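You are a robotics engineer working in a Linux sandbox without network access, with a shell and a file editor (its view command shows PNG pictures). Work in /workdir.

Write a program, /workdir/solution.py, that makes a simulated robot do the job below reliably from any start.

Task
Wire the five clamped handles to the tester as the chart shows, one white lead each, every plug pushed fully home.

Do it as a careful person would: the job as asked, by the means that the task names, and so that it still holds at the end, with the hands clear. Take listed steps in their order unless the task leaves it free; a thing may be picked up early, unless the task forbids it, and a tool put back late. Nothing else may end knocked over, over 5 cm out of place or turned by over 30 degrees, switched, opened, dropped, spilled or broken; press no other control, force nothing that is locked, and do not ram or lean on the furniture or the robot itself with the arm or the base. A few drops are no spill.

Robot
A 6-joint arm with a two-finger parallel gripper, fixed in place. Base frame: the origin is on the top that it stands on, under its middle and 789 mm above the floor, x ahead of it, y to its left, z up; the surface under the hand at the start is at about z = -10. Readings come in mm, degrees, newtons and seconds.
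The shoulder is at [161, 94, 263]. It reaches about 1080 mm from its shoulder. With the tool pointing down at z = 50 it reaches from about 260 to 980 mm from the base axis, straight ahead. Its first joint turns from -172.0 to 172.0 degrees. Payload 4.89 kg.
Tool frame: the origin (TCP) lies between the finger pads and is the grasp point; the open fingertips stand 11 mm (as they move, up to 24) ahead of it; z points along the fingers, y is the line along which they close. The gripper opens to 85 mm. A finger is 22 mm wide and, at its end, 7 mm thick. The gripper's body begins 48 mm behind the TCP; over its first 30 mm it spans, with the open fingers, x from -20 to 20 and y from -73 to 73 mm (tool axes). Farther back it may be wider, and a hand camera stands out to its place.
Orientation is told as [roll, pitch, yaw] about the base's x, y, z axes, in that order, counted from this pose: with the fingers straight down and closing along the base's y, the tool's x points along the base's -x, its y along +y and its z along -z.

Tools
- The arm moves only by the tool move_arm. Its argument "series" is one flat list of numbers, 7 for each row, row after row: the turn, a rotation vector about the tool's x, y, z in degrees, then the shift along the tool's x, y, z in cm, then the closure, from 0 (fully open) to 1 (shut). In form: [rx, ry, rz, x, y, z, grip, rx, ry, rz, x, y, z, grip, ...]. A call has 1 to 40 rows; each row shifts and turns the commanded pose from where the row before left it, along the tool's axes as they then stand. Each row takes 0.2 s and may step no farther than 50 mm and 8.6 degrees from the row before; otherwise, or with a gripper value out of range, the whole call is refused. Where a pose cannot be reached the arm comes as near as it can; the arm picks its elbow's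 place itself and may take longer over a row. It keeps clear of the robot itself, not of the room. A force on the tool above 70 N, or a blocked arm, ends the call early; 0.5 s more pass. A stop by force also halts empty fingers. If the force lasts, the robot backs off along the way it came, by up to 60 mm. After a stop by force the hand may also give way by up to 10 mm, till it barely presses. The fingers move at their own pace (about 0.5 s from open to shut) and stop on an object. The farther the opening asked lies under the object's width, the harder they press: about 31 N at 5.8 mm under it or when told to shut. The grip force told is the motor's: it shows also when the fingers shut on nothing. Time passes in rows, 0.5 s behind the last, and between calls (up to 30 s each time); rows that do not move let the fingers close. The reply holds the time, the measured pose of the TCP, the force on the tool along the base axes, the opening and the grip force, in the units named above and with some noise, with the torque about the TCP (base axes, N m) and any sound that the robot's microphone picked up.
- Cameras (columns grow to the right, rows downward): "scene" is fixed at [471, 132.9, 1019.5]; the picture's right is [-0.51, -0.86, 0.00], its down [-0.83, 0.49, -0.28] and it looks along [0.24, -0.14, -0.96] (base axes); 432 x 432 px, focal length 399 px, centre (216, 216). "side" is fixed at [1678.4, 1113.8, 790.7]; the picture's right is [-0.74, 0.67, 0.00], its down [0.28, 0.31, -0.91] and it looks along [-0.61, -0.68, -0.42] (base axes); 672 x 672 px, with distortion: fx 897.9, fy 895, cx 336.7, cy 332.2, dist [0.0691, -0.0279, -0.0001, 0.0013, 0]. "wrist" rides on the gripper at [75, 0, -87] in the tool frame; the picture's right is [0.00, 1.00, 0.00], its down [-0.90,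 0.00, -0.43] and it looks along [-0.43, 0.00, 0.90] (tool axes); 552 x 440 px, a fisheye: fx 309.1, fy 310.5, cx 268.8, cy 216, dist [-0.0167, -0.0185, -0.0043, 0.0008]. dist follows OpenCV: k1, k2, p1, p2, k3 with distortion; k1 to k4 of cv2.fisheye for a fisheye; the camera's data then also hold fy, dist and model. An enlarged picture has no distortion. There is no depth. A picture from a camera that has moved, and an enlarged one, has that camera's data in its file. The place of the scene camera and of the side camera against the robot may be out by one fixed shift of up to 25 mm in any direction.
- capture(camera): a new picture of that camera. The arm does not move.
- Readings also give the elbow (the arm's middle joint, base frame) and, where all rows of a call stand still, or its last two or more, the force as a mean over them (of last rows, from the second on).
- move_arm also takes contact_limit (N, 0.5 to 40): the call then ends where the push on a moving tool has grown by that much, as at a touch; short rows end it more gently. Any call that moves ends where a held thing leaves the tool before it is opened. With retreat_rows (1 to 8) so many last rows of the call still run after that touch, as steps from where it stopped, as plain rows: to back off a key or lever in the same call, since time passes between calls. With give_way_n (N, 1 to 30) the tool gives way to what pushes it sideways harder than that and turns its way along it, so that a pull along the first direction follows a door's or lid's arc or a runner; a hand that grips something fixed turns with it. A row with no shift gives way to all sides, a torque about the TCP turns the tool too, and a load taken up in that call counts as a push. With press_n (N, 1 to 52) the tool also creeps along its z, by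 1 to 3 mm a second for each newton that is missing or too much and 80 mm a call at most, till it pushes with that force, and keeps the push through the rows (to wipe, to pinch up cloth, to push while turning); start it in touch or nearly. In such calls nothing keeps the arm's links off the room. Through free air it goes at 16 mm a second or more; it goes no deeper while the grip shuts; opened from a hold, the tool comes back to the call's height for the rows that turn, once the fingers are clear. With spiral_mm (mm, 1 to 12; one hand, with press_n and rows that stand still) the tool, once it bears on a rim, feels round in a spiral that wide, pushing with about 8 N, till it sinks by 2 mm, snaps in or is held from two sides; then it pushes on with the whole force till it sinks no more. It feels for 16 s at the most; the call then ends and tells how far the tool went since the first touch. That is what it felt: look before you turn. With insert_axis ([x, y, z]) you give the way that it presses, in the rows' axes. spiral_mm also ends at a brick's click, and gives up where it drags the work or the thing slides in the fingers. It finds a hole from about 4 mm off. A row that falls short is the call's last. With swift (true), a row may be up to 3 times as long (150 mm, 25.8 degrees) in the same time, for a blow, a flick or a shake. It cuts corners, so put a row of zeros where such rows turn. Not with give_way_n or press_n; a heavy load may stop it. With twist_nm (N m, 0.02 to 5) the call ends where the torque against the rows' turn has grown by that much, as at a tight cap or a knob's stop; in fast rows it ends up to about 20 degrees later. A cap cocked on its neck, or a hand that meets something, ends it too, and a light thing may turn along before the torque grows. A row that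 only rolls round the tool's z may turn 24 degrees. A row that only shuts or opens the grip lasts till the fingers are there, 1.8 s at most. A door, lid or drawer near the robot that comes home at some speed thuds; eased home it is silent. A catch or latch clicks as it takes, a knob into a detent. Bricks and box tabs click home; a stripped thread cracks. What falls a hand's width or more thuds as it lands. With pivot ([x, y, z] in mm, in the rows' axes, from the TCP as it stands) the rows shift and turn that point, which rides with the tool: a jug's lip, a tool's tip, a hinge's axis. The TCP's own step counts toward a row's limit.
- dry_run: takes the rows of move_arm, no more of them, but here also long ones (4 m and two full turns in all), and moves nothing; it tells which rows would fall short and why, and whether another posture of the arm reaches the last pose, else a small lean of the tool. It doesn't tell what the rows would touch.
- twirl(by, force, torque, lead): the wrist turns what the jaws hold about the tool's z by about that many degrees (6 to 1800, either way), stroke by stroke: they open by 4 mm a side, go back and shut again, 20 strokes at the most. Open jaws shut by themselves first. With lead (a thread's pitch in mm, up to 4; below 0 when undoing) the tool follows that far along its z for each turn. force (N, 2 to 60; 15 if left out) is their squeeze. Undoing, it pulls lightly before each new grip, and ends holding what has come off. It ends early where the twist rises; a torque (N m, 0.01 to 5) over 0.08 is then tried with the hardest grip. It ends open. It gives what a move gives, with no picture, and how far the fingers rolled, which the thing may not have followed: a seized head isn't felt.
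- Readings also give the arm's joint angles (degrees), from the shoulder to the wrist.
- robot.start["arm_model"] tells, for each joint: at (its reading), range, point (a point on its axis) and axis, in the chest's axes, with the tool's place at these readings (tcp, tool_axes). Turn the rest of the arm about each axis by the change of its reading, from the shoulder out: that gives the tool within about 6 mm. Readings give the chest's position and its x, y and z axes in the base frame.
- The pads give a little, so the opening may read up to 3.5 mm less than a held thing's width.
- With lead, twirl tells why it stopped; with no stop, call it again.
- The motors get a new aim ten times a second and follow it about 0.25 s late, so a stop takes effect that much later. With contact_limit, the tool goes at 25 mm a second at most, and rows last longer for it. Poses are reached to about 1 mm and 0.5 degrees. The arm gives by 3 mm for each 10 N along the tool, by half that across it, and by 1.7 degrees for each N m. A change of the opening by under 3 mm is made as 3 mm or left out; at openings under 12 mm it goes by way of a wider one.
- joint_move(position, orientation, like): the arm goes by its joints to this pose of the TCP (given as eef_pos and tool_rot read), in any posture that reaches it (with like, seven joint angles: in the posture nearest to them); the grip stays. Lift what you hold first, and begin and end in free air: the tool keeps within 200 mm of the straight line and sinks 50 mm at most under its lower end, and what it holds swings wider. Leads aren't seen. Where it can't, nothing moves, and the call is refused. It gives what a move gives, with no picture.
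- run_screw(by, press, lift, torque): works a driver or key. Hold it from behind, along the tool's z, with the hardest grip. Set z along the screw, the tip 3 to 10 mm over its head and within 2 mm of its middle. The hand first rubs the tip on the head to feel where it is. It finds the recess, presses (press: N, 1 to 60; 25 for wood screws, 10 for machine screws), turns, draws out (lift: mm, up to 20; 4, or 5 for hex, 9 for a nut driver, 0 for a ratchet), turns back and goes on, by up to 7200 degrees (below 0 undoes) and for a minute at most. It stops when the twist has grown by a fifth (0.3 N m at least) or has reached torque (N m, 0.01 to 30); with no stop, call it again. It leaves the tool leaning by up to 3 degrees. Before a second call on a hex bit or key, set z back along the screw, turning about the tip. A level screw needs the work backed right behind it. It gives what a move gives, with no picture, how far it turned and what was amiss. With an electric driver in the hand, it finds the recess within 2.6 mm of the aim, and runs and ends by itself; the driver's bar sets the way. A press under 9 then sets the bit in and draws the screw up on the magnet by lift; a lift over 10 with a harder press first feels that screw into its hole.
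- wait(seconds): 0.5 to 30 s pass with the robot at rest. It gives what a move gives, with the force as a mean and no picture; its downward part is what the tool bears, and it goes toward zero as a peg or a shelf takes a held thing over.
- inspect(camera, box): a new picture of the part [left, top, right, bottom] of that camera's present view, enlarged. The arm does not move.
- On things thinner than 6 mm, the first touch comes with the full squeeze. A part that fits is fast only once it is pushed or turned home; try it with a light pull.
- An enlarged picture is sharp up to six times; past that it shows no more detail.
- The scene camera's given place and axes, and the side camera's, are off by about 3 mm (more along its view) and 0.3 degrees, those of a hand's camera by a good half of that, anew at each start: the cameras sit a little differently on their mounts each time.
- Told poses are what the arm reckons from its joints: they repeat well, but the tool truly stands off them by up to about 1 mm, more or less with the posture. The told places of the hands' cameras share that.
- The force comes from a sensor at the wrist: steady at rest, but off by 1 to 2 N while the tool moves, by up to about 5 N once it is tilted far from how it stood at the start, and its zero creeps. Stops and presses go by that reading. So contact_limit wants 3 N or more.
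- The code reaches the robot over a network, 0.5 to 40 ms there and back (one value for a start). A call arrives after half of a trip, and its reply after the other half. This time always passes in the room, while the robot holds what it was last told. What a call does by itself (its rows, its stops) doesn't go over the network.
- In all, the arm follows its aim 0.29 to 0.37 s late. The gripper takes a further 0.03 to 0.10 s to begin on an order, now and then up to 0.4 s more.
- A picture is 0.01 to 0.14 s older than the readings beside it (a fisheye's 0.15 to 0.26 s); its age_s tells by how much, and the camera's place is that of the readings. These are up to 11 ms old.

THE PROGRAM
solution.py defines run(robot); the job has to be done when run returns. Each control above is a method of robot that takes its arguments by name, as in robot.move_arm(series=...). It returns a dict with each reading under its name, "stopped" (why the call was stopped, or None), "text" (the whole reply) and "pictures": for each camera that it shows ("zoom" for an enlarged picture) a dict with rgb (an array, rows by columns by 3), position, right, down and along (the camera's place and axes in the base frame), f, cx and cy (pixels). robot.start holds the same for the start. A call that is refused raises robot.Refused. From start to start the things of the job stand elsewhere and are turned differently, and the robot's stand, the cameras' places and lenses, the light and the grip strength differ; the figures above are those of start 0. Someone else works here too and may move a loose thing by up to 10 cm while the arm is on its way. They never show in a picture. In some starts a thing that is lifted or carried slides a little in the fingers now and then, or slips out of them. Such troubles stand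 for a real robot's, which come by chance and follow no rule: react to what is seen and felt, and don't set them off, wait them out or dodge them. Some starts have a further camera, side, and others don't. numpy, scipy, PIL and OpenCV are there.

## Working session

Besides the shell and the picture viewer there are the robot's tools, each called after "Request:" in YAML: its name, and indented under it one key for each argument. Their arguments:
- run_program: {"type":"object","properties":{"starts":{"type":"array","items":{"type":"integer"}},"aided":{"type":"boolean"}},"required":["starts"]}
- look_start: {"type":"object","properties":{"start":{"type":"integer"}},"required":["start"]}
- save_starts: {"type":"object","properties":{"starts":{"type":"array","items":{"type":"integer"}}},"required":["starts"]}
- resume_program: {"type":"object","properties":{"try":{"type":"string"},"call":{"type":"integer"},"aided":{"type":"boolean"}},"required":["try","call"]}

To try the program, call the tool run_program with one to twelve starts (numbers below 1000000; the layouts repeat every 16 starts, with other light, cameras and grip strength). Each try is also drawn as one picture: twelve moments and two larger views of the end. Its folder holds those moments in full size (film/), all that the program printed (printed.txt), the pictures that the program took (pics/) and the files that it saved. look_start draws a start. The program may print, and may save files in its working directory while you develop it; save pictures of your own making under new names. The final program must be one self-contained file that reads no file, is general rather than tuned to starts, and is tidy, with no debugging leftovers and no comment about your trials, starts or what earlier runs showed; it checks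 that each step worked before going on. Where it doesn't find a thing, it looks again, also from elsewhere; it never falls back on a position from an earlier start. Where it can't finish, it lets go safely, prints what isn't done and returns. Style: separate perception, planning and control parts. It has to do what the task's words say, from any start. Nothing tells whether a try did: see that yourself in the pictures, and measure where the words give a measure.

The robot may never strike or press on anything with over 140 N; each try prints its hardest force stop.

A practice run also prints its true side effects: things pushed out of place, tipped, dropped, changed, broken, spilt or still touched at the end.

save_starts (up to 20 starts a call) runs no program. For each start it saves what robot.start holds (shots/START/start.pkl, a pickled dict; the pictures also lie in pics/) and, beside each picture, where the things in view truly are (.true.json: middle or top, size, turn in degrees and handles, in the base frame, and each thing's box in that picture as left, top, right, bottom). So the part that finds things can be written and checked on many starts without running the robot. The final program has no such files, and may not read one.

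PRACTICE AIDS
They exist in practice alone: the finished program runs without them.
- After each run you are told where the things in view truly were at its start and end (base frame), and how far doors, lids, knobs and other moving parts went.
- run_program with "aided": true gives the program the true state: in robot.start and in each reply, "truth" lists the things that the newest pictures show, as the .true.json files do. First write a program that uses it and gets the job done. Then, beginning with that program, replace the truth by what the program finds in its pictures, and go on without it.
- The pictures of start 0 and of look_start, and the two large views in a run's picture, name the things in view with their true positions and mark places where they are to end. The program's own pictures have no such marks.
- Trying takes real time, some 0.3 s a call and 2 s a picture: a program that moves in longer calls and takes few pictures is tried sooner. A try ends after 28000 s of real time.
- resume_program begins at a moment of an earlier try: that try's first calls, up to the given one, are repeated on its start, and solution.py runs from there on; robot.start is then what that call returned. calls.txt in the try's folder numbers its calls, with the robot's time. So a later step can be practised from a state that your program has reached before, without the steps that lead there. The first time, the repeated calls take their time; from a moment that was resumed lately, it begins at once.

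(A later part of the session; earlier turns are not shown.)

```bash
cd /workdir && cat dev/p2_rig.py dev/p4_kin.py dev/p5_plan.py
```

```text
# ---- the rig -------------------------------------------------------------------------

PORT_HEIGHT = 50.0
HANDLE_HEIGHT = 182.0


class Bench(Pose):
    """Bench coordinates: the origin is on the top under the middle port, x runs along the
    ports away from the robot, y from the handles towards the bench's front edge."""

    @classmethod
    def under(cls, ports):
        middle = np.mean(ports, axis=0)
        along = unit(level(ports[0] - ports[-1]))
        return cls(middle - PORT_HEIGHT * UP, axes_from(UP, along * np.sign(along @ middle)))

    def chart(self):
        """The chart's frame: the middle of its lower edge, with y out of its face."""
        return self.carrying(Pose(np.array([-303.0, -115.0, 25.0]), turn([1, 0, 0], 12)))

    def fixtures(self):
        """What is fixed round the tester."""
        return [Box(self, (-900, -900, -60), (440, 170, 0)),         # top
                Box(self, (-155, -22, 0), (155, 52, 50)),            # tester
                Box(self, (-173, -4, 0), (173, 34, 6)),              # its flanges
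                Box(self, (-155, -126, 0), (155, -78, 47)),          # clamp
                Box(self, (-173, -134, 0), (173, -68, 6)),           # its flanges
                Box(self, (-136, -118, 0), (136, -86, 181)),         # handles
                Box(self.chart(), (-127, -8, -25), (127, 2, 254)),
                Box(self, (-232, -150, 0), (-200, -88, 6)),          # the chart's feet
                Box(self, (-406, -150, 0), (-374, -88, 6)),
                Box(self, (-900, -500, 0), (440, -150, 18)),         # conveyor
                Box(self, (300, -177, 0), (335, -148, 45)),          # its light barrier
                Box(self, (370, -500, 0), (440, -150, 60)),          # its end stop
                Box(self, (-690, -260, 0), (-590, -150, 1500)),      # mast beside the robot
                Box(ORIGIN, (-155, -320, 50), (155, 132, 95)),       # robot's plate
                Box(ORIGIN, (-110, -110, 0), (110, 110, 50))]        # and its foot


@dataclass
class Survey:
    """The sockets, each row from left to right as read from the front, the handles' colours
    and the correction of the hand camera's mounting."""
    ports: np.ndarray
    handles: np.ndarray
    colours: np.ndarray
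    correction: Pose


def survey_sockets(spots, bench):
    """Fits a Survey to the spots of several views; None if they do not settle it."""
    sightings = []
    for groups in (match_spots([s for s in spots if s.on_white], 9.0, bench.p[2] + PORT_HEIGHT),
                   match_spots([s for s in spots if s.on_colour], 3.0, bench.p[2] + HANDLE_HEIGHT)):
        sightings += sorted(groups[:5], key=lambda group: -bench.local(triangulate(group))[0])
    if len(sightings) < 10:
        return None

    def unpack(x):
        turned = Rotation.from_rotvec(x[3:6], degrees=True).as_matrix()
        return Pose(x[:3], turned), x[6:].reshape(-1, 3)

    def misses(x):
        correction, sockets = unpack(x)
        pixels = [s.view.pixels_of(s.view.told.carrying(correction).local(socket)) - s.pixel
                  for socket, group in zip(sockets, sightings) for s in group]
        return np.concatenate([np.ravel(pixels) / 0.4, x[:3] / 2.0, x[3:6] / 0.2])

    guess = np.ravel([triangulate(group) for group in sightings])
    fit = least_squares(misses, np.concatenate([np.zeros(6), guess]), loss="soft_l1")
    correction, sockets = unpack(fit.x)
    crooked = max(norm(row - np.linspace(row[0], row[-1], 5)).max() for row in np.split(sockets, 2))
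    if np.median(np.abs(fit.fun)) > 1.5 or crooked > 6:
        return None
    colours = [np.median([s.surround for s in group], axis=0) for group in sightings[5:]]
    return Survey(sockets[:5], sockets[5:], np.array(colours), correction)


def chart_colours(view, bench):
    """The colours of the chart's five swatches from port 1 down, or None."""
    x, z = np.meshgrid(np.arange(-170, 171), np.arange(290, -30, -1))
    face = view.colours(bench.chart().world(np.stack([x, 0 * x, z], axis=-1))).astype(float)
    paper = np.percentile(face[70:250, 80:260].reshape(-1, 3), 70, axis=0)
    face = cv2.GaussianBlur(face, (0, 0), 0.7) * 200 / np.maximum(paper, 1)
    white = (saturation(face) < 0.2) & (face.min(-1) > 130)
    patches, count = ndimage.label(ndimage.binary_opening(
        (saturation(face) > 0.25) & (face.max(-1) > 70), np.ones((9, 9))))
    swatches = []
    for i in range(1, count + 1):
        patch = patches == i
        border = ndimage.maximum_filter(patch, 13) & ~ndimage.maximum_filter(patch, 5)
        if 400 < patch.sum() < 2500 and white[border].mean() > 0.6:
            swatches.append((x[patch].mean(), np.median(face[patch], axis=0) * paper / 200))
    if len(swatches) != 5 or np.ptp([across for across, _ in swatches]) > 30:
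        return None
    return np.array([colour for _, colour in swatches])


def pair_by_colour(swatches, handles):
    """For each swatch, the number of the handle of its hue."""
    def hues(colours):
        return cv2.cvtColor(np.float32([colours]), cv2.COLOR_RGB2HSV)[0, :, 0]

    apart = (hues(swatches)[:, None] - hues(handles) + 180) % 360 - 180
    return linear_sum_assignment(apart ** 2)[1]


# ======================================================================================
# Planning
# ======================================================================================

FINGER_TIP = 23.5
CAMERA_MOUNT = Pose(np.array([75.0, 0.0, -87.0]), axes_from([-0.4294, 0, 0.9031], [0, 1, 0]))
CLEAR_SIGHT = 7.0       # the middle of the camera's free view leans so far towards the fingers


def hand_balls(opening):
    """Balls (x, y, z, radius; tool axes) that cover the hand, but for the fingers' ends."""
    half = opening / 2
    back = np.interp(opening, [25, 55, 85], [0, 3, 12])
    pairs = [(x, half + 6, z - back, 8) for x in (-5, 5) for z in (4, -8)]
    pairs += [(0, half + 8, -26 - back, 16), (0, half + 22, -34 - back, 14),
              (0, half / 2 + 38, -53 - back, 15), (0, half / 4 + 52, -73 - back, 15)]
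    middle = [(0, 0, -76, 28), (0, 0, -102, 40), (0, 0, -130, 42), (0, 0, -160, 42),
              (0, 0, -190, 44), (-40, 0, -106, 25), (82, 0, -103, 20), (55, 0, -120, 14)]
    return np.array(pairs + [(x, -y, z, r) for x, y, z, r in pairs] + middle, float)


def hand_screens(tool, opening):
    """Boxes round what the hand's camera sees of the hand itself."""
    half = opening / 2
    parts = [((-12, half, -20), (12, half + 8, FINGER_TIP)),
             ((-20, half, -80), (20, half + 20, -12)), ((-20, half, -80), (20, 73, -30)),
             ((-20, 0, -80), (20, half, -48))]
    return [Box(tool, low, high) for low, high in parts] + [
        Box(tool, (low[0], -high[1], low[2]), (high[0], -low[1], high[2])) for low, high in parts]


def looking(eye, target, down):
    """The tool's pose that aims its camera from the eye at the target."""
    along = unit(target - eye)
    return Pose(eye, axes_from(along, np.cross(down, along))).carrying(CAMERA_MOUNT.inverse())


class Kinematics:
    """The arm's geometry, in the elbow-up posture that it starts in."""

    def __init__(self, reading):
        model = reading["arm_model"]
        point, axis = np.array(model["point"]), np.array(model["axis"])
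        self.root = point[0] + reading["chest position"]
        sides = (point - point[0]) @ axis[1]
        flat = point - np.outer(sides, axis[1])
        self.upper_side, self.fore_side, self.wrist_side = sides[[1, 3, 6]]
        self.upper, self.fore = norm(flat[3] - flat[1]), norm(flat[4] - flat[3])
        self.neck = abs((point[6] - point[5]) @ axis[5])
        self.hand = abs((model["tcp"] - point[5]) @ axis[6])
        self.limits = np.delete(np.array(model["range"]), 2, axis=0)

    def solve(self, places, axes):
        """For many tool poses: joint angles, and balls round the wrist and the long links."""
        x_tool, y_tool, z_tool = axes.transpose(2, 0, 1)
        wrist = places - self.hand * z_tool
        x, y, _ = (wrist - self.root).T
        swing = np.arctan2(y, x) - np.arcsin(np.minimum(self.wrist_side / np.hypot(x, y), 1))
        out = np.column_stack([np.cos(swing), np.sin(swing), 0 * swing])
        left = np.column_stack([-np.sin(swing), np.cos(swing), 0 * swing])
        pitch = np.arctan2(-(z_tool * out).sum(1), -z_tool[:, 2])
        neck = out * np.cos(pitch)[:, None] - np.outer(np.sin(pitch), UP)
        corner = wrist - self.neck * neck
        far, high = ((corner - self.root) * out).sum(1), corner[:, 2] - self.root[2]
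        bend = np.arccos(np.clip((far ** 2 + high ** 2 - self.upper ** 2 - self.fore ** 2)
                                 / (2 * self.upper * self.fore), -1, 1))
        lift = np.arctan2(far, high) - np.arctan2(self.fore * np.sin(bend),
                                                  self.upper + self.fore * np.cos(bend))
        joints = np.degrees(np.column_stack([
            swing, lift, bend, lift + bend - pitch,
            np.arccos(np.clip((z_tool * left).sum(1), -1, 1)),
            np.arctan2((y_tool * neck).sum(1), -(x_tool * neck).sum(1))]))
        elbow = self.root + self.upper * (out * np.sin(lift)[:, None] + np.outer(np.cos(lift), UP))
        fore_end = corner - (self.wrist_side - self.fore_side) * left
        shoulder = self.root + self.upper_side * left

        def chain(*links):
            return np.concatenate([
                np.pad(np.linspace(a, b, count, axis=1), ((0, 0), (0, 0), (0, 1)),
                       constant_values=radius) for a, b, count, radius in links], axis=1)

        wrist_balls = chain((wrist + 25 * z_tool, wrist - 25 * z_tool, 2, 46),
                            (wrist - 40 * neck, corner - 25 * neck, 3, 46),
                            (corner - 45 * left, fore_end - 25 * left, 4, 46))
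        link_balls = chain((fore_end + 60 * unit(elbow - fore_end), elbow, 8, 46),
                           (shoulder, elbow + self.upper_side * left, 9, 56),
                           (self.root + 0 * left, shoulder + 15 * left, 4, 70),
                           (self.root + 0 * left, self.root + 0 * left - 140 * UP, 3, 76))
        return joints, wrist_balls, link_balls


class Workspace:
    """Knows what the arm must keep clear of, and finds ways through it."""

    def __init__(self, kinematics, bench):
        self.kinematics, self.bench = kinematics, bench
        self.fixtures = bench.fixtures()
        self.cords = np.zeros((0, 3))

    def distance(self, points):
        """How far points are from the fixed things."""
        return np.min([box.distance(points) for box in self.fixtures], axis=0)

    def add_cord(self, port, handle):
        """Notes the arch that a wired lead is likely to make."""
        share = np.linspace(0, 1, 9)[:, None]
        arch = np.linspace(port, handle, 9) + (30 + 320 * share * (1 - share)) * UP
        self.cords = np.vstack([self.cords, arch])

    def cord_space(self):
        if not len(self.cords):
            return []
        cords = self.bench.local(self.cords)
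        return [Box(self.bench, cords.min(0) - 30, cords.max(0) + 30)]

    def room(self, poses, opening):
        """For each pose: the room to spare from fixed things, from the robot itself and from
        the joints' ends (under 0: not allowed), and the room from plugged-in cords."""
        places, axes = np.array([q.p for q in poses]), np.array([q.R for q in poses])
        joints, wrist, links = self.kinematics.solve(places, axes)
        low, high = self.kinematics.limits.T
        play = np.minimum(joints - np.maximum(low + 4, [-180, -90, 16, -90, 20, -180]),
                          np.minimum(high - 4, [180, 120, 153, 240, 158, 180]) - joints)
        hand = np.tile(hand_balls(opening), (len(poses), 1, 1))
        hand[..., :3] = places[:, None] + hand[..., :3] @ axes.transpose(0, 2, 1)
        arm = np.concatenate([wrist, links[:, :17]], axis=1)

        def apart(a, b):
            return (norm(a[:, :, None, :3] - b[:, None, :, :3])
                    - a[:, :, None, 3] - b[:, None, :, 3]).min((1, 2))

        fixed = np.min([3 * play.min(1), apart(hand, links) - 15,
                        apart(wrist[:, :5], links[:, 8:]) - 25,
                        (self.distance(hand[..., :3]) - 1.15 * hand[..., 3]).min(1),
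                        (self.distance(arm[..., :3]) - arm[..., 3]).min(1) - 8], axis=0)
        if not len(self.cords):
            return fixed, np.full(len(poses), 500.0)
        cords = np.pad(self.cords, ((0, 0), (0, 1)))[None]
        return fixed, apart(np.concatenate([hand, wrist, links[:, :5]], axis=1), cords)

    def sweep(self, stations, step):
        """Rows through the stations' places. The fingers' direction changes evenly between
        stations, and so does the last joint, which therefore never runs into its ends."""
        def rolls(poses):
            return self.kinematics.solve(np.array([q.p for q in poses]),
                                         np.array([q.R for q in poses]))[0][:, 5]

        rows = []
        for a, b in zip(stations, stations[1:]):
            first, last = rolls([a, b])
            count = int(max(norm(b.p - a.p) / step, norm(a.turn_to(b)) / 8)) + 1
            while True:
                shares = np.arange(1, count + 1) / count
                leg = [Pose(a.p + s * (b.p - a.p),
                            axes_from((1 - s) * a.R[:, 2] + s * b.R[:, 2], [1, 0, 0]))
                       for s in shares]
                wanted = first + shares * (last - first)
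                leg = [Pose(q.p, q.R @ turn(UP, miss)) for q, miss in zip(leg, wanted - rolls(leg))]
                widest = max(norm(q.turn_to(r)) for q, r in zip([a] + leg, leg))
                if widest < 8.4 or count > 150:
                    break
                count = int(count * widest / 8.2) + 1
            rows += leg
        return rows

    def way(self, start, goal, opening, step=45.0):
        """A clear way as rows: straight if it can be, else by a rise. None if there is none."""
        ends = self.room([start, goal], opening)
        if ends[0][1] < 0:
            return None
        best, least = None, np.inf
        heights = [None] + [self.bench.p[2] + z for z in (120, 200, 290, 350, 420)]
        for height, aside in itertools.product(heights, (0, 1, 2)):
            stations = [start, goal]
            if height is not None:
                stations[1:1] = [self.within_reach(q.shifted(UP * (height - q.p[2])), opening)
                                 for q in (start, goal) if q.p[2] < height - 5]
            if aside:
                at = 1 + (height is not None and start.p[2] < height - 5)
                leg = self.sweep(stations[at - 1:at + 1], 45.0)
                middle = leg[len(leg) // 2]
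                place = self.bench.local(middle.p)
                place[:2] = np.clip(place[0], -170, 120), (place[1], 130)[aside - 1]
                stations.insert(at, Pose(self.bench.world(place), axes_from(-UP, middle.R[:, 0])))
            length = sum(norm(a.p - b.p) for a, b in zip(stations, stations[1:]))
            if length >= least:
                continue
            rows = self.sweep(stations, 20.0)
            fixed, cords = self.room(rows, opening)
            if fixed.min() < min(0, ends[0].min() - 1):
                continue
            away = np.array([[norm(q.p - end.p) for end in (start, goal)] for q in rows])
            tight = np.minimum((ends[0] + 0.2 * away).min(1), 18) - fixed
            brush = np.minimum((ends[1] + 0.2 * away).min(1), 35) - cords
            cost = length + 40 * max(tight.max(), 0) + 25 * max(brush.max(), 0)
            if cost < least:
                best, least = stations, cost
        return best and self.sweep(best, step)

    def within_reach(self, pose, opening):
        """The pose, drawn in towards the robot as far as the arm's length demands."""
        inward = -unit(level(pose.p))
        poses = [pose.shifted(inward * by) for by in range(0, 200, 10)]
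        joints = self.kinematics.solve(np.array([q.p for q in poses]),
                                       np.array([q.R for q in poses]))[0]
        return poses[int(np.argmax(joints[:, 2] > 22))]

    def viewpoints(self, points, distance, opening, start, used=()):
        """Tool poses that show the points from above, the best first: those that hide few of
        them, need little turning from the start and differ from the used poses."""
        target = points.mean(0)
        sight = turn([0, 1, 0], -CLEAR_SIGHT)[:, 2]
        poses, costs = [], []
        for tilt, side in [(0, 0), *itertools.product((12, 24, 36), range(0, 360, 45))]:
            lean = turn(self.bench.R @ heading(side), tilt)
            for yaw in range(0, 360, 30):
                axes = lean @ turn(UP, yaw) @ self.bench.R @ TOOL_DOWN @ turn([0, 1, 0], CLEAR_SIGHT)
                poses.append(pose_with(CAMERA_MOUNT.p + distance * sight, target, axes))
                costs.append((tilt / 12) ** 2)
        fixed, cords = self.room(poses, opening)
        screens, ranked = self.fixtures + self.cord_space(), []
        for pose, cost, spare in zip(poses, costs, np.minimum(fixed, cords - 15)):
            if spare < 12:
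                continue
            camera = pose.carrying(CAMERA_MOUNT)
            local = camera.local(points)
            hidden = np.any([box.hides(camera.p, points)
                             for box in screens + hand_screens(pose, opening)], axis=0)
            hidden |= np.any(np.abs(local[:, :2]) > local[:, 2:] * [1.0, 0.72], axis=1)
            alike = sum(max(0, 1 - norm(camera.p - old.world(CAMERA_MOUNT.p)) / (0.4 * distance))
                        for old in used)
            ranked.append((cost + 60 * hidden.mean() + 20 * alike + norm(start.turn_to(pose)) / 60,
                           len(ranked), pose))
        return [pose for *_, pose in sorted(ranked)]
```

```bash
cd /workdir && cat dev/p5b_grasp.py dev/p6_ctl.py
```

```text
# ---- grasps and routes ---------------------------------------------------------------

OPENING = 26.0
SLANT = 45.0            # a plug is plugged in with the fingers at this angle to its pin
LANE = 95.0             # leads are laid out along this line in front of the tester
HOVER = 12.0            # a pin is brought this close over its socket before it is aimed
HANGING = 430.0         # held this high, a lead hangs free
NEAR_HALF = ((-480, -115), (25, 180))
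FAR_HALF = ((-25, -150), (434, 180))


def spread(bench, area, count=9):
    """A grid of points over an area of the top."""
    xs, ys = np.linspace(*area, count).T
    return bench.world([(x, y, PLUG_WIDTH / 2) for x in xs for y in ys])


def open_ground(bench, area):
    """Points of an area where leads can lie."""
    points = spread(bench, area, 12)
    x, y, _ = bench.local(points).T
    return points[(np.abs(x) > 175) | (y > 60)]


def fingers_at(pitch, lean=0.0, opening=OPENING):
    """The tool's pose, in the frame of a lying plug, with the fingers round its body and their
    lowest corner on the top. They point ahead by pitch and sideways by lean."""
    axes = turn([1, 0, 0], lean) @ turn([0, 1, 0], -pitch) @ np.diag([1.0, -1.0, -1.0])
    corners = np.array([(x, y * (opening / 2 + 7), FINGER_TIP) for x in (-11, 11) for y in (-1, 1)])
    grip = np.array([-11 * np.clip(pitch / SLANT, -1, 1), 0.0, FINGER_TIP])
    tool = pose_with(grip, [-6.5 * pitch / SLANT, 0.0, 0.0], axes)
    return tool.shifted(-UP * (tool.world(corners)[:, 2].min() + PLUG_WIDTH / 2))


@dataclass
class Grasp:
    """A way to take a lead off the top."""
    tool: Pose
    held: Pose          # of the plug or the piece of cord, in the tool
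    pitch: float
    opening: float
    width: float
    clearance: float    # how far above the top the fingers shut
    cost: float

    @property
    def facing_camera(self):
        return self.held.R[0, 0] > 0


def finger_sweep(opening, width):
    """Points of the top that the fingers pass as they close on a thing along x."""
    ys = np.linspace(width / 2 + 3, opening / 2 + 7.5, 6)
    return np.array([(x, side * y, 0) for x in np.linspace(-12, 12, 13) for y in ys
                     for side in (-1, 1)])


def in_the_way(top, plugs, points):
    """Whether one of the plugs, and whether anything at all, lies at the points."""
    bodies = [np.all(np.abs(plug.local(points)[:, :2]) < (BODY_END + 4, 6.5), axis=1).any()
              for plug in plugs]
    return any(bodies), (top.whiteness(points) > 0.6).sum() > 1


def roomiest(space, grasps):
    """The cheapest of the grasps for which the arm has room, or None."""
    if not grasps:
        return None
    fixed, cords = space.room([grasp.tool for grasp in grasps], OPENING)
    above = space.room([grasp.tool.shifted(30 * UP) for grasp in grasps], OPENING)[0]
    for grasp, spare, cord_room in zip(grasps, np.minimum(fixed, above), cords):
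        grasp.cost += np.inf if spare < 1 else max(0, 6 - spare) / 2 + max(0, 25 - cord_room) / 10
    best = min(grasps, key=lambda grasp: grasp.cost)
    return best if best.cost < np.inf else None


def moving_grasp(space, top, plugs, plug):
    """The best grasp of a plug from above, for moving it; None if there is none."""
    others, grasps = [other for other in plugs if other is not plug], []
    for along, (opening, cost) in itertools.product((0, -8, 8), ((OPENING, 0), (20, 0.5), (17, 3))):
        hold = plug.shifted(plug.R[:, 0] * along)
        blocked, cluttered = in_the_way(top, others, hold.world(finger_sweep(opening, PLUG_WIDTH)))
        if blocked:
            continue
        for flip, pitch, lean in itertools.product((0, 180), (0, 15, -15, 30, -30, 45),
                                                   (0, 7, -7, 14, -14, 21, -21)):
            frame = Pose(hold.p, hold.R @ turn(UP, flip))
            grasps.append(Grasp(
                frame.carrying(fingers_at(pitch, lean, opening)),
                frame.carrying(fingers_at(pitch)).inverse().carrying(plug), pitch, opening,
                PLUG_WIDTH, CORD_WIDTH * (cluttered and abs(lean) < 14),
                cost + abs(along) / 7 + 2 * cluttered + (lean / 9) ** 2 + (pitch / 25) ** 2
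                + abs(lean * (opening - 20)) / 84 + flip / 20))
    return roomiest(space, grasps)


def cord_grasp(space, top, plugs, plug):
    """The best grasp of a plug's cord, as near to the plug as can be; None if there is none."""
    grasps = []
    for i, opening in itertools.product(range(5, len(plug.cord) - 2, 2), (18, 13)):
        hold = Pose(plug.cord[i], axes_from(UP, plug.cord[i - 2] - plug.cord[i + 2]))
        if not any(in_the_way(top, plugs, hold.world(finger_sweep(opening, CORD_WIDTH)))):
            grasps += [Grasp(Pose(hold.p, hold.R @ turn(UP, flip)).carrying(fingers_at(pitch)),
                             fingers_at(pitch).inverse(), pitch, opening, CORD_WIDTH, 0.0,
                             i / 5 - opening / 3 + abs(pitch) / 15)
                       for flip in (0, 180) for pitch in (0, 20, -20)]
    return roomiest(space, grasps)


class Routes:
    """Plans where a held plug goes. Stations are (x, y, z, heading, dip) of the plug in bench
    coordinates; at a dip of 90 the pin points down and the hand is on the heading's side."""

    def __init__(self, space, held):
        self.space, self.bench, self.held = space, space.bench, held

    def tool(self, x, y, z, angle, dip=0.0):
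        plug = Pose(np.array([x, y, z], float), turn(UP, angle) @ turn([0, 1, 0], dip))
        return self.bench.carrying(plug).carrying(self.held.inverse())

    def best(self, start, options, step=30.0):
        """The rows of the roomiest of several lists of tool poses, the earlier preferred."""
        best, most = None, -np.inf
        for rank, stations in enumerate(options):
            if self.space.room(stations, PLUG_WIDTH)[0].min() < 0:
                continue
            rows = self.space.sweep([start] + stations, step)
            fixed, cords = self.space.room(rows, PLUG_WIDTH)
            merit = (np.minimum(fixed, 20).mean() + min(fixed.min(), 8)
                     + np.minimum(cords, 30).mean() / 2 - rank / 4)
            if fixed.min() >= 0 and merit > most:
                best, most = rows, merit
        return best

    def aloft(self, start):
        """Draws a lead out and up until it hangs over the lane."""
        x = np.clip(self.bench.local(start.p)[0], -240, 210)
        outward = np.cross(level(start.p), UP)
        upright = axes_from(-UP, start.R[:, 0])
        return self.best(start, [
            [Pose(self.bench.world([x, LANE + 20, 150]), upright),
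             Pose(self.bench.world([x, LANE, HANGING + 20]), turn(outward, lean) @ upright)]
            for lean in (0, 15, 30, 45)])

    def lay_tail(self, start, x, y):
        """Sets the tail of a hanging lead down at this place and draws it along the lane."""
        def stations(angle):
            u, v, _ = [x, y, 0] + 35 * heading(angle)
            return [self.tool(u, v, HANGING, angle), self.tool(u, v, 350, angle),
                    self.tool(x + 120, (v + LANE) / 2, 295, angle),
                    self.tool(x + 220, LANE + 10, 190, -70)]

        return self.best(start, [stations(angle) for angle in (-40, -55, -70)])

    def to_lane(self, start, x, angles):
        """Takes a plug to a place in the lane, low over the top."""
        return self.best(start, [[self.tool(x, y, 30, angle)]
                                 for y in (LANE, LANE + 12) for angle in angles])

    def to_port(self, start, port):
        """The hand turns high above the cord, which thus trails clear of it, and dips last."""
        x, y, z = self.bench.local(port) + (PIN_END + HOVER) * UP
        return self.best(start, [
            [self.tool(x - 50, 105, 170, -90), self.tool(x - 50, 90, 200, 170, 20),
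             self.tool(x - 40, 70, 160, angle + 20, 80), self.tool(x - 10, 25, z + 5, angle, 90),
             self.tool(x, y, z, angle, 90)] for angle in (90, 80, 100, 70)])

    def to_handle(self, start, port, handle):
        """Up in front of the wired leads, over them, and to the handle from behind."""
        x, y, z = self.bench.local(handle) + (PIN_END + HOVER) * UP
        origin = self.bench.local(port)[0]
        options = []
        for angle, height in itertools.product((-90, -80, -100, -70, -60), (290, 320)):
            back_x, back_y, _ = [x, y, 0] + 20 * heading(angle)
            options.append([self.tool(origin - 60, 80, 200, -100),
                            self.tool((origin + x) / 2, -10, 330, angle, 45),
                            self.tool(back_x, back_y, height, angle, 90),
                            self.tool(back_x, back_y, z + 5, angle, 90),
                            self.tool(x, y, z, angle, 90)])
        return self.best(start, options)


def lane_places(bench, port, plugs):
    """Where along the lane the tail and the head of a port's lead go, clear of other leads."""
    clutter = np.vstack([np.zeros((0, 3))] + [[plug.p, *plug.cord] for plug in plugs])
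    x, y, _ = bench.local(clutter).T
    x = x[(y > 55) & (np.abs(x) > 165)]
    low, high = max(x[x < 0], default=-400.0), min(x[x >= 0], default=250.0)
    head = min(max(bench.local(port)[0] + 70, low + 350), high - 50, 150)
    return float(np.clip(max(head - 290, low + 70), -340, -100)), float(max(head, -60))


# ======================================================================================
# Control
# ======================================================================================

FULL_OPENING = 85.0


class Setback(Exception):
    """A step did not work as planned."""


class Arm:
    """Moves the tool and keeps track of the commanded pose, from which all rows count."""

    def __init__(self, robot):
        self.robot = robot
        self.sounds = []
        self.trail = []         # the poses passed since the jaws last moved
        self.note(robot.start)
        self.aim = self.pose
        self.opening = min(self.gap, FULL_OPENING)

    def note(self, reply):
        tilt = Rotation.from_euler("xyz", reply["tool_rot"], degrees=True).as_matrix()
        self.pose = Pose(np.array(reply["eef_pos"], float), tilt @ TOOL_DOWN)
        self.force = np.array(reply["force"], float)
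        self.gap = reply["finger_gap"]
        self.sounds += [line for line in reply["text"].splitlines() if line.startswith("heard")]

    def follow(self, poses, still=0, **options):
        """Goes through the poses, one row each; returns why it stopped, or None."""
        poses = list(poses)
        poses += [poses[-1] if poses else self.aim] * still
        closure = 1 - self.opening / FULL_OPENING
        for first in range(0, len(poses), 40):
            series, last = [], self.aim
            for pose in poses[first:first + 40]:
                series += [*last.turn_to(pose), *(last.local(pose.p) / 10), closure]
                last = pose
            reply = self.robot.move_arm(series=np.round(series, 5).tolist(), **options)
            self.note(reply)
            stopped = "out of reach" if "out of reach" in reply["text"] else reply["stopped"]
            passed = [self.aim] + poses[first:first + 40]
            if stopped:
                off = [norm(q.p - self.pose.p) + norm(q.turn_to(self.pose)) for q in passed]
                passed = passed[:np.argmin(off)] + [self.pose]
            self.trail += passed[:-1]
            self.aim = passed[-1]
            if stopped:
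                return stopped
        return None

    def travel(self, rows, still=0, **options):
        """Follows planned rows through free air, where any stop is a setback."""
        if not rows:
            raise Setback("there is no clear way for the arm")
        stopped = self.follow(rows, still, **options)
        if stopped:
            raise Setback(f"the arm was stopped: {stopped}")
        if still >= 2:
            self.aim = self.pose

    def line(self, goal, step=40.0):
        return between(self.aim, goal, step, 8.0)

    def shift(self, by, step=40.0, **options):
        self.travel(self.line(self.aim.shifted(by), step), **options)

    def settle(self, goal, tolerance=0.5):
        """Goes to a pose nearby and takes out what the joints' friction leaves over."""
        for _ in range(3):
            self.travel(self.line(goal, 15.0), still=2)
            if norm(self.pose.p - goal.p) < tolerance:
                return

    def feel(self, by, force=4.0):
        """Creeps on until it touches something; returns whether it did."""
        return self.follow(self.line(self.aim.shifted(by), 1.5), contact_limit=force) is not None

    def give(self, force):
        """How far the tool yields to a force."""
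        along = self.pose.R[:, 2]
        return 0.15 * (force + along * (along @ force))

    def set_jaws(self, opening):
        self.opening = opening
        self.follow([], still=1)
        self.trail = [self.aim]

    def way_back(self):
        """Rows that retrace the trail to just above where the jaws closed."""
        rows = [self.aim]
        start = next((i for i, q in enumerate(self.trail) if norm(q.p - self.trail[0].p) > 8), 0)
        for pose in reversed(self.trail[start:]):
            if norm(pose.p - rows[-1].p) + norm(pose.turn_to(rows[-1])) > 4:
                rows += between(rows[-1], pose, 45.0, 8.5)
        return rows

    def holds(self, width):
        """Whether the jaws are shut on a thing this wide, be it across its corners."""
        return self.opening == 0 and width - 2.5 < self.gap < 1.45 * width


class HandCamera:
    """Takes enlarged pictures with the camera on the hand."""

    def __init__(self, robot, arm):
        self.robot, self.arm = robot, arm
        self.lens = View(robot.start["pictures"]["wrist"])
        self.correction = ORIGIN

    def view_of(self, points):
        pixels = self.lens.pixels_of(self.arm.pose.carrying(CAMERA_MOUNT).local(points))
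        pixels = np.clip(pixels, 0, self.lens.size)
        half = np.clip(np.ptp(pixels, axis=0) / 2 + 4, 46, self.lens.size / 2)
        middle = np.clip((pixels.min(0) + pixels.max(0)) / 2, half, self.lens.size - half)
        box = [int(edge) for edge in (*(middle - half), *(middle + half))]
        return View(self.robot.inspect(camera="wrist", box=box)["pictures"]["zoom"], self.correction)

    def close_up(self, plug, ahead=26):
        return self.view_of(plug.world([(x, y, 0) for x in (-16, ahead) for y in (-12, 12)]))

    def map_of(self, space, area, cell=1.0):
        (left, back), (right, front) = area
        edges = np.linspace(left, right, int(np.ceil((right - left) / 260)) + 1)
        views = [self.view_of(spread(space.bench, ((a, back), (b, front))))
                 for a, b in zip(edges, edges[1:])]
        screens = space.fixtures + space.cord_space() + hand_screens(self.arm.pose, self.arm.gap)
        return TopMap(views, space.bench, area, cell, screens)

    def map_round(self, space, place):
        middle = space.bench.local(place)[:2]
        return self.map_of(space, (middle - 60, middle + 60), 0.4)
```

```bash
cd /workdir && cat dev/p7_job.py dev/dbg.py dev/build.sh dev/l.sh
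```

```text
class Job:
    """Does the wiring step by step, and checks each step."""

    SURVEY_VIEWS = [((-20, -50, 480), (100, -50, 0), 0), ((0, -200, 480), (0, 40, 0), 90),
                    ((130, -50, 450), (-40, -20, 0), 135), ((0, 130, 420), (0, 0, 60), 90),
                    ((-120, 60, 450), (20, 0, 40), 65), ((-100, -170, 480), (40, 30, 0), 65),
                    ((100, 80, 430), (-20, 0, 40), 115), ((0, -50, 500), (0, 20, 0), 90)]
    CHART_VIEWS = [(-250, 140, 350), (-180, 170, 340), (-220, 100, 420)]

    def __init__(self, robot):
        self.robot, self.arm = robot, Arm(robot)
        self.camera = HandCamera(robot, self.arm)
        self.kinematics = Kinematics(robot.start)
        self.bench = self.space = None
        self.ports = self.handles = None        # handles in the order of their ports
        self.left_lying = []                    # the plugs of the other loose leads
        self.tail = None                        # where the present lead's tail was laid
        self.failed_picks = []

    def go(self, goal, still=2):
        self.arm.travel(self.space.way(self.arm.aim, goal, self.arm.gap), still)

    # ---- getting to know the rig -----------------------------------------------------

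    def use_bench(self, ports):
        self.bench = Bench.under(ports)
        self.space = Workspace(self.kinematics, self.bench)

    def find_tester(self):
        """Finds the tester roughly with the scene camera, swinging the arm out of its way."""
        self.arm.shift(UP * (400 - self.arm.aim.p[2]))
        raised, view = self.arm.aim, View(self.robot.start["pictures"]["scene"])
        for swing in (None, 0, 30, -25):
            if swing is not None:
                goal = Pose(np.zeros(3), turn(UP, swing)).carrying(raised)
                self.arm.travel(self.arm.line(goal), still=2)
                view = View(self.robot.capture(camera="scene")["pictures"]["scene"])
            row = port_row(view)
            if row is not None:
                return self.use_bench(view.at_height(row, PORT_HEIGHT - 5))
        raise Setback("the tester was not found")

    def survey(self):
        """Measures the ten sockets with the hand camera and pairs them as the chart says."""
        spots, found = [], None
        rig = self.bench.world(list(itertools.product((-175, 175), (-135, 50), (50, 150))))
        for count, (eye, target, down) in enumerate(self.SURVEY_VIEWS, 1):
            self.go(looking(*self.bench.world([eye, target]), self.bench.R @ heading(down)))
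            spots += round_spots(self.camera.view_of(rig))
            found = count >= 4 and survey_sockets(spots, self.bench)
            if found:
                break
        if not found:
            raise Setback("the sockets were not found")
        self.use_bench(found.ports)
        self.camera.correction = found.correction
        self.ports = found.ports
        self.handles = found.handles[pair_by_colour(self.read_chart(), found.colours)]

    def read_chart(self):
        chart = self.bench.chart()
        corners = chart.world([(x, 0, z) for x in (-140, 140) for z in (0, 260)])
        for eye in self.CHART_VIEWS:
            pose = looking(self.bench.world(eye), chart.world([0, 0, 40]), self.bench.R[:, 1])
            if self.space.room([pose], self.arm.gap)[0][0] > 5:
                self.go(pose)
                colours = chart_colours(self.camera.view_of(corners), self.bench)
                if colours is not None:
                    return colours
        raise Setback("the chart could not be read")

    # ---- finding leads ---------------------------------------------------------------

    def look_over(self, area, used):
        """Maps an area of the top from a place unlike those used so far; returns a sighting
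        (map, all its plugs, plug) for each plug."""
        self.arm.opening = OPENING
        points = open_ground(self.bench, area)
        used += self.space.viewpoints(points, 400, OPENING, self.arm.aim, used)[:1]
        self.go(used[-1])
        top = self.camera.map_of(self.space, area)
        plugs = top.plugs()
        return [(top, plugs, plug) for plug in plugs]

    def look_for_leads(self, count):
        """Looks over the whole top, and again from elsewhere while it finds too few plugs."""
        used, sightings = [], []
        for _ in range(2):
            for area in (NEAR_HALF, FAR_HALF):
                for sighting in self.look_over(area, used):
                    if all(norm(sighting[2].p - known.p) > 9 for *_, known in sightings):
                        sightings.append(sighting)
                if len(sightings) >= 2 * count:
                    return sightings
        return sightings

    def choose_lead(self, sightings, planner):
        """The plug to fetch next: easy to grasp, near the lane, and not tried in vain before."""
        choices = []
        for sighting in sightings:
            grasp, plug = planner(self.space, *sighting), sighting[2]
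            if grasp:
                ends = self.bench.local([end.p for end in (plug, plug.partner) if end])
                cost = (grasp.cost + norm(ends[:, :2] - [-30, LANE]).min() / 25
                        - 12 * (np.abs(ends[:, 0]).min() < 165)
                        + 6 * sum(norm(plug.p - place) < 15 for place in self.failed_picks))
                choices.append((cost, len(choices), sighting))
        return min(choices)[2] if choices else None

    def find_free_end(self, port):
        """The sighting of the plug whose cord runs to this port, or None."""
        def doubt(sighting):
            plug = sighting[2]
            return norm(level(plug.cord[-1] - port)) + norm(plug.p - self.tail) / 2

        used = []
        for area in (NEAR_HALF, NEAR_HALF, FAR_HALF):
            ends = [(top, plugs, plug) for top, plugs, plug in self.look_over(area, used)
                    if plug.partner is None and norm(plug.p - port) < 370 and self.is_new(plug)]
            if ends:
                return min(ends, key=doubt)
        return None

    def is_new(self, plug):
        """Whether a plug is none of those that were left lying."""
        return all(norm(plug.p - other.p) > 12 for other in self.left_lying)

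    # ---- moving leads ----------------------------------------------------------------

    def sight_near(self, place, within):
        """Looks closely for the plug that should lie at a place."""
        top = self.camera.map_round(self.space, place)
        plugs = top.plugs()
        plug = min(plugs, key=lambda p: norm(p.p - place), default=None)
        if plug is None or norm(plug.p - place) > within:
            raise Setback("a plug does not lie where it was expected")
        return top, plugs, plug

    def pick(self, sighting, planner):
        """Hovers over a lead until a close look agrees with the planned grasp, and takes it."""
        grasp = planner(self.space, *sighting)
        for _ in range(4):
            if grasp is None:
                break
            self.arm.opening = OPENING
            self.go(grasp.tool.shifted(30 * UP))
            sighting, planned = self.sight_near(sighting[2].p, 15), grasp
            grasp = planner(self.space, *sighting)
            if grasp and norm(grasp.tool.turn_to(planned.tool)) < 25:
                self.close_on(grasp)
                self.arm.shift(24 * UP, step=15)
                return grasp
        raise Setback("there is no room to grasp the lead")

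    def close_on(self, grasp):
        """Feels for the top with the open fingers and shuts them just above it."""
        arm = self.arm
        arm.opening = grasp.opening
        arm.travel(self.space.sweep([arm.aim, grasp.tool.shifted(16 * UP)], 20), still=2)
        arm.follow(arm.line(grasp.tool.shifted(13 * UP), 1.5)
                   + between(grasp.tool.shifted(13 * UP), grasp.tool.shifted(-6 * UP), 1.5, 8),
                   contact_limit=4)
        height = (arm.pose.p - grasp.tool.p)[2]
        if height > 7:
            raise Setback("the fingers came down on something")
        arm.follow(arm.line(grasp.tool.shifted(UP * (max(height, grasp.clearance or height) + 1))))
        arm.set_jaws(0)
        if not arm.holds(grasp.width):
            arm.set_jaws(grasp.opening)
            raise Setback("the fingers did not close on the lead alone")

    def carry(self, rows, width=PLUG_WIDTH, **options):
        self.arm.travel(rows, **options)
        if not self.arm.holds(width):
            raise Setback("the lead slipped out of the fingers")

    def set_down(self, held, x, angles):
        """Sets what the hand holds down in the lane; returns its pose there."""
        arm = self.arm
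        rows = Routes(self.space, held).to_lane(arm.aim, x, angles)
        self.carry(rows and rows + [rows[-1].shifted(-15 * UP)])
        arm.feel(-15 * UP)
        arm.follow([arm.pose.shifted(0.5 * UP)])
        pose = rows[-1].carrying(held)
        return pose.shifted(UP * (PLUG_WIDTH / 2 - self.bench.local(pose.p)[2]))

    def release(self):
        self.arm.set_jaws(OPENING)
        self.arm.shift(70 * UP, step=25, still=2)

    def lay_tail(self, held, x):
        """Lays the tail of the hanging lead in the lane, again and again until it is seen there."""
        aims = [LANE, LANE - 40, LANE + 30, LANE - 20, LANE + 15]
        area = ((x - 90, 0), (x + 160, 180))
        for _ in range(5):
            aim = aims.pop(0)
            self.carry(Routes(self.space, held).lay_tail(self.arm.aim, x, aim), still=3)
            tails = [plug.p for plug in self.camera.map_of(self.space, area).plugs()
                     if self.is_new(plug)]
            if tails:
                self.tail = min(tails, key=lambda tail: norm(self.bench.local(tail) - [x, aim, 0]))
                miss = self.bench.local(self.tail)[1] - (LANE + 10)
                if abs(miss) < 42:
                    return
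                aims.insert(0, np.clip(aim - miss, 40, 140))
        raise Setback("the lead's tail would not lie in the lane")

    def fetch_lead(self, port, count):
        """Fetches a loose lead, lays it along the lane and takes its head in the slanted grip."""
        sightings = self.look_for_leads(count)
        sighting = self.choose_lead(sightings, moving_grasp)
        if sighting is None:
            raise Setback("no loose lead was found")
        chosen = sighting[2]
        self.failed_picks.append(chosen.p)
        self.left_lying = [plug for *_, plug in sightings if plug not in (chosen, chosen.partner)]
        tail, head = lane_places(self.bench, port, self.left_lying)
        grasp = self.pick(sighting, moving_grasp)
        guard = {} if chosen.partner else {"contact_limit": 8}
        self.carry(Routes(self.space, grasp.held).aloft(self.arm.aim), **guard)
        self.lay_tail(grasp.held, tail)
        self.failed_picks.pop()
        return self.regrip(grasp, head, (-70, -85))

    def regrip(self, grasp, x, angles):
        """Changes to the slanted grip: the plug rests in the lane, caged by the loosened jaws,
        while the hand leans back. Returns the plug's pose in the tool."""
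        arm = self.arm
        plug = self.set_down(grasp.held, x, angles)
        if not grasp.facing_camera:
            self.release()
            grasp = self.pick(self.sight_near(plug.p, 45), moving_grasp)
            plug = self.set_down(grasp.held, x, angles)
        if not grasp.facing_camera:
            self.release()
            raise Setback("the plug does not stay turned")
        pitch, tilt = grasp.pitch, 0.0
        for _ in range(3):
            slant = np.clip(SLANT - tilt, 30, 56)
            arm.set_jaws(arm.gap + 3.7)
            arm.travel([plug.carrying(fingers_at(angle)).shifted(3 * UP)
                        for angle in np.linspace(pitch, slant, 2 + int(abs(slant - pitch) / 6))])
            arm.feel(-8 * UP)
            arm.follow([arm.pose.shifted(UP)])
            arm.set_jaws(0)
            if not arm.holds(PLUG_WIDTH):
                break
            pitch, plug = slant, arm.pose.shifted(-UP).carrying(fingers_at(slant).inverse())
            view = self.camera.close_up(plug)
            offset, plainness = plug_offset(view, plug)
            tilt = nose_up(view, plug.shifted(plug.R @ offset), arm.gap) or 0.0
            plug = plug.shifted(plug.R[:, 0] * offset[0])
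            if abs(offset[0]) < 4 and abs(pitch + tilt - SLANT) < 16:
                lying = resting(plug, tilt).shifted(UP * max(arm.gap - PLUG_WIDTH, 0) / 2)
                held = arm.pose.inverse().carrying(lying)
                arm.shift(40 * UP, step=15)
                return held
        self.release()
        raise Setback("the plug did not stay between the fingers")

    # ---- plugging in -----------------------------------------------------------------

    def push_home(self, rest, top):
        """Pushes ever harder while yielding sideways, unless the pin stays on the socket's
        rim. Returns how far the hand has sunk under the height top, and whether it snapped."""
        arm, heard, push, sunk = self.arm, len(self.arm.sounds), 4.0, 0.0
        for _ in range(24):
            sunk, before = top - arm.pose.p[2], sunk
            snapped = any("snap" in sound for sound in arm.sounds[heard:])
            force = arm.force - rest
            centred = norm(level(force)) < 2 + 0.1 * force[2]
            on_rim = centred and force[2] > 14 + 14 * sunk and sunk - before < 0.15
            if on_rim or force[2] > (20 if snapped else 52):
                break
            push = min(max(push, force[2]) + (8 if sunk > 2 else 4 * centred), 60)
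            arm.follow(arm.line(arm.aim.shifted(arm.give(force - push * UP)), 1.5), still=1)
        arm.follow(arm.line(arm.pose, 5), still=1)
        return sunk, snapped

    def plug_in(self, held, socket):
        """Plugs in the held plug, which hovers over the socket, and backs away from it."""
        arm = self.arm
        plug = arm.pose.carrying(held)
        offset, _ = plug_offset(self.camera.close_up(plug, PIN_END + HOVER + 6), plug)
        held = held.shifted(held.R[:, 0] * offset[0])
        outward = unit(level(plug.R[:, 2]))
        for miss in (0, -2.5, 2.5, -5, 5):
            over = Pose(socket + miss * outward + (PIN_END + 4) * UP, axes_from(outward, -UP))
            arm.settle(over.carrying(held.inverse()))
            rest = arm.force
            arm.feel(-12 * UP)
            top = max(arm.pose.p[2], over.carrying(held.inverse()).p[2] - 6)
            sunk, snapped = self.push_home(rest, top)
            if sunk > 2.5 or snapped:
                break
            arm.shift(6 * UP)
        else:
            raise Setback("the pin did not find the socket")
        if not snapped:
            arm.set_jaws(20)
            arm.set_jaws(0)
            sunk, snapped = self.push_home(rest, top)
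        arm.set_jaws(OPENING)
        arm.shift(20 * outward + 8 * UP, step=12, still=2)
        home = Pose(socket + BODY_END * UP, over.R)
        offset, _ = plug_offset(self.camera.close_up(home), home)
        arm.shift(40 * outward + 25 * UP, step=20)
        return snapped, sunk, offset

    def connect_port(self, number):
        port = self.ports[number]
        held = self.fetch_lead(port, len(self.ports) - number)
        self.carry(Routes(self.space, held).to_port(self.arm.aim, port), still=2)
        self.plug_in(held, port)

    def connect_handle(self, number):
        port, handle = self.ports[number], self.handles[number]
        sighting = self.find_free_end(port)
        if sighting is None:
            raise Setback("the lead's other plug was not found")
        grasp = self.pick(sighting, moving_grasp)
        held = self.regrip(grasp, self.bench.local(port)[0] - 140, (-135, -120))
        self.carry(Routes(self.space, held).to_handle(self.arm.aim, port, handle), still=2)
        self.plug_in(held, handle)
        self.space.add_cord(port, handle)

    def let_go(self):
        """Puts back what the hand holds, and lifts it clear."""
        arm = self.arm
        if arm.opening == 0 and arm.gap > 2:
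            arm.follow(arm.way_back())
        arm.set_jaws(OPENING)
        arm.follow(arm.line(arm.aim.shifted(-30 * arm.aim.R[:, 2]), 15))

    def wire(self, number):
        in_port = False
        for _ in range(3):
            try:
                if not in_port:
                    self.connect_port(number)
                    in_port = True
                return self.connect_handle(number)
            except Setback as setback:
                print(f"lead {number + 1}: {setback}")
                self.let_go()
        raise Setback("too many setbacks")


def run(robot):
    job = Job(robot)
    try:
        job.find_tester()
        job.survey()
        for number in range(5):
            job.wire(number)
    except Setback as setback:
        print(f"Not done: {setback}")


# ------------------------------------------------------------------ development harness
import pickle, time, builtins, functools, sys
np.set_printoptions(precision=1, suppress=True, linewidth=200)
def print(*a):
    if str(a[0]).startswith(('Not done', 'lead ')): builtins.print(*a)
    with open('log.txt', 'a') as f: builtins.print(*a, file=f)
SKIP = ('t', 'eef_pos', 'tool_rot', 'force', 'moment', 'finger_gap', 'grip_force', 'joint angles', 'elbow', 'mean force', 'stops so far', 'hardest press of base, trunk or arm so far', 'chest position', 'chest axes', "joints allow a turn about the tool's z of")
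class Spy:
    me = None; job = None
    def __init__(s, r):
        s.r = r; s.start = r.start; s.Refused = r.Refused; s.n = 0; s.last = r.start; s.t0 = time.time(); s.tag = ''; s.truth = r.start.get('truth'); Spy.me = s; s.cams = {}
        pickle.dump(r.start, open('start.pkl', 'wb'))
    def __getattr__(s, name):
        f = getattr(s.r, name)
        def g(**kw):
            rep = f(**kw); s.n += 1
            if rep.get('truth') is not None: s.truth = rep['truth']
            if name in ('inspect', 'capture'):
                pic = dict(list(rep['pictures'].values())[0]); pic['rgb'] = np.array(pic['rgb']); pic['truth'] = rep.get('truth'); pic['kw'] = kw
                pic['reading'] = {k: s.last.get(k) for k in ('eef_pos', 'tool_rot', 'finger_gap', 'joint angles', 't')}
                fr = sys._getframe(1)
                while fr.f_code.co_name in ('view_of', 'map_of', 'map_round', 'sight_near', 'close_up', '<listcomp>', 'side', 'w', 'watch'): fr = fr.f_back
                s.file = 's%03d_%s_%s.pkl' % (s.n, kw['camera'], fr.f_code.co_name); pickle.dump(pic, open(s.file, 'wb'))
            elif 'eef_pos' in rep:
                s.last = rep; B = Spy.job and Spy.job.bench or ORIGIN
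                extra = [l.split('; the commanded')[0].replace('the force on the tool changed by as much as was asked', 'touch') for l in rep['text'].split('\n') if l.split(':')[0] not in SKIP]
                print('      #%d t%.1f r%.0f n%d' % (s.n, rep['t'], time.time() - s.t0, len(kw.get('series', [])) // 7), kw.get('contact_limit', ''), B.local(rep['eef_pos']), 'F', np.array(rep['force']) @ B.R, 'g', rep['finger_gap'], 'J6', rep['joint angles'][-1], *extra)
            return rep
        return g
    def plugs(s): return [t for t in s.truth or [] if t['name'] == 'white plug']
    def side(s, P, half, cam='side'):
        if cam not in s.cams:
            try: s.cams[cam] = View(s.start['pictures'].get(cam) or s.capture(camera=cam)['pictures'][cam])
            except Exception: s.cams[cam] = None
        v = s.cams[cam]
        if v is None: return
        half = min(half * v.focal[0] / norm(v.pose.p - P), v.size.min() / 2); u, w = np.clip(v.project(P), half, v.size - half)
        return s.inspect(camera=cam, box=[int(u - half), int(w - half), int(u + half), int(w + half)])
def show(x):
    B = Spy.job and Spy.job.bench or ORIGIN
    if isinstance(x, Plug): return 'P(%.0f,%.0f h%.0f c%d%s)' % (*B.local(x.p)[:2], np.degrees(np.arctan2(*(x.R[:, 0] @ B.R)[1::-1])), 0 if x.cord is None else 3 * len(x.cord), '+' if x.partner else '')
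    if isinstance(x, Grasp): return 'Grasp(z%s w%d o%d c%d cost%.1f)' % (x.tool.R[:, 2] @ B.R, x.width, x.opening, x.clearance, x.cost)
    if isinstance(x, Pose): return 'Pose(%s %.1f)' % (x.p, angle_between(x.R[:, 0], UP))
    if isinstance(x, tuple) and x and isinstance(x[0], TopMap): return show(x[2])
    if isinstance(x, (list, tuple)): return '[%d]' % len(x) if len(x) > 12 else '(' + ' '.join(show(y) for y in x) + ')'
    if isinstance(x, (float, np.floating)): return '%.2f' % x
    if isinstance(x, (np.ndarray, int, str, bool, np.bool_, np.integer, type(None))): return str(x)
    return '.'
DEPTH = [0]
def watch(owner, name, after=None, enter=False):
    f = owner[name] if isinstance(owner, dict) else getattr(owner, name)
    def w(*a, **k):
        pad = ' ' * DEPTH[0]
        if enter: print(pad + '>' + name, '@%d' % Spy.me.n)
        DEPTH[0] += 1; t = time.process_time()
        try: r = f(*a, **k)
        except Setback as e:
            if not hasattr(e, 'told'): e.told = 1; print(pad + '!!SETBACK', name, '@%d' % Spy.me.n, e); overview()
            raise
        finally: DEPTH[0] -= 1
        print(pad + '<' + name, '@%d' % Spy.me.n, show(r), (after and after(a, r)) or '', 'cpu%.1f' % (time.process_time() - t) if time.process_time() - t > 1 and not enter else '')
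        return r
    if isinstance(owner, dict): owner[name] = w
    else: setattr(owner, name, w)
def overview(*_):
    if Spy.job.bench and PICTURES:
        Spy.me.side(Spy.job.bench.world([0, 0, 130]), 330); Spy.me.side(Spy.job.bench.world([0, 0, 80]), 330, 'scene')
def true_plug(a, r):
    plug = a[1]; pickle.dump((plug.p, plug.R, r), open(Spy.me.file + '.arg', 'wb'))
    T = Spy.me.plugs()
    if T: t = min(T, key=lambda t: norm(plug.p - t['centre'])); return 'TRUE %s tilt %s' % (plug.local(t['centre']), t.get('tilt'))
def keep(a, r):
    j = Spy.job; pickle.dump((j.ports, j.handles, j.camera.correction.p, j.camera.correction.R), open('rig.pkl', 'wb'))
    return '%s %s' % (j.bench.local(j.handles)[:, 0], j.camera.correction.p)
PICTURES = True
for n in ('nose_up', 'plug_offset'): watch(globals(), n, true_plug)
watch(Job, 'survey', keep)
for n in ('look_over', 'choose_lead', 'pick', 'find_free_end', 'push_home'): watch(Job, n)
watch(Job, 'lay_tail', lambda a, r: 'x%.0f tail %s' % (a[2], a[0].bench.local(a[0].tail)[:2]), True)
watch(Job, 'regrip', enter=True); watch(Job, 'wire', enter=True); watch(Job, 'connect_handle', enter=True)
for n in ('plug_in',): watch(Job, n, overview, True)
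_init = Job.__init__
def init(self, robot): Spy.job = self; self.bench = None; _init(self, robot)
Job.__init__ = init
_run = run
def run(robot): _run(Spy(robot))
#!/bin/bash
cd /workdir; cat dev/p[0-9]*.py > dev/lib.py; cat dev/lib.py "$@" > solution.py; python3 -m py_compile solution.py
#!/bin/bash
# l.sh run [starts...] : the log without call lines
r=$1; shift; for d in /workdir/runs/${r}_start*; do s=${d##*start}; if [ $# -eq 0 ] || [[ " $* " == *" $s "* ]]; then echo "== $s"; grep -v -e '^      #' -e '^ *>' $d/log.txt | cut -c1-${W:-190}; tail -n 30 $d/log.txt | grep '^      #' | tail -1 | cut -c1-30; fi; done
```

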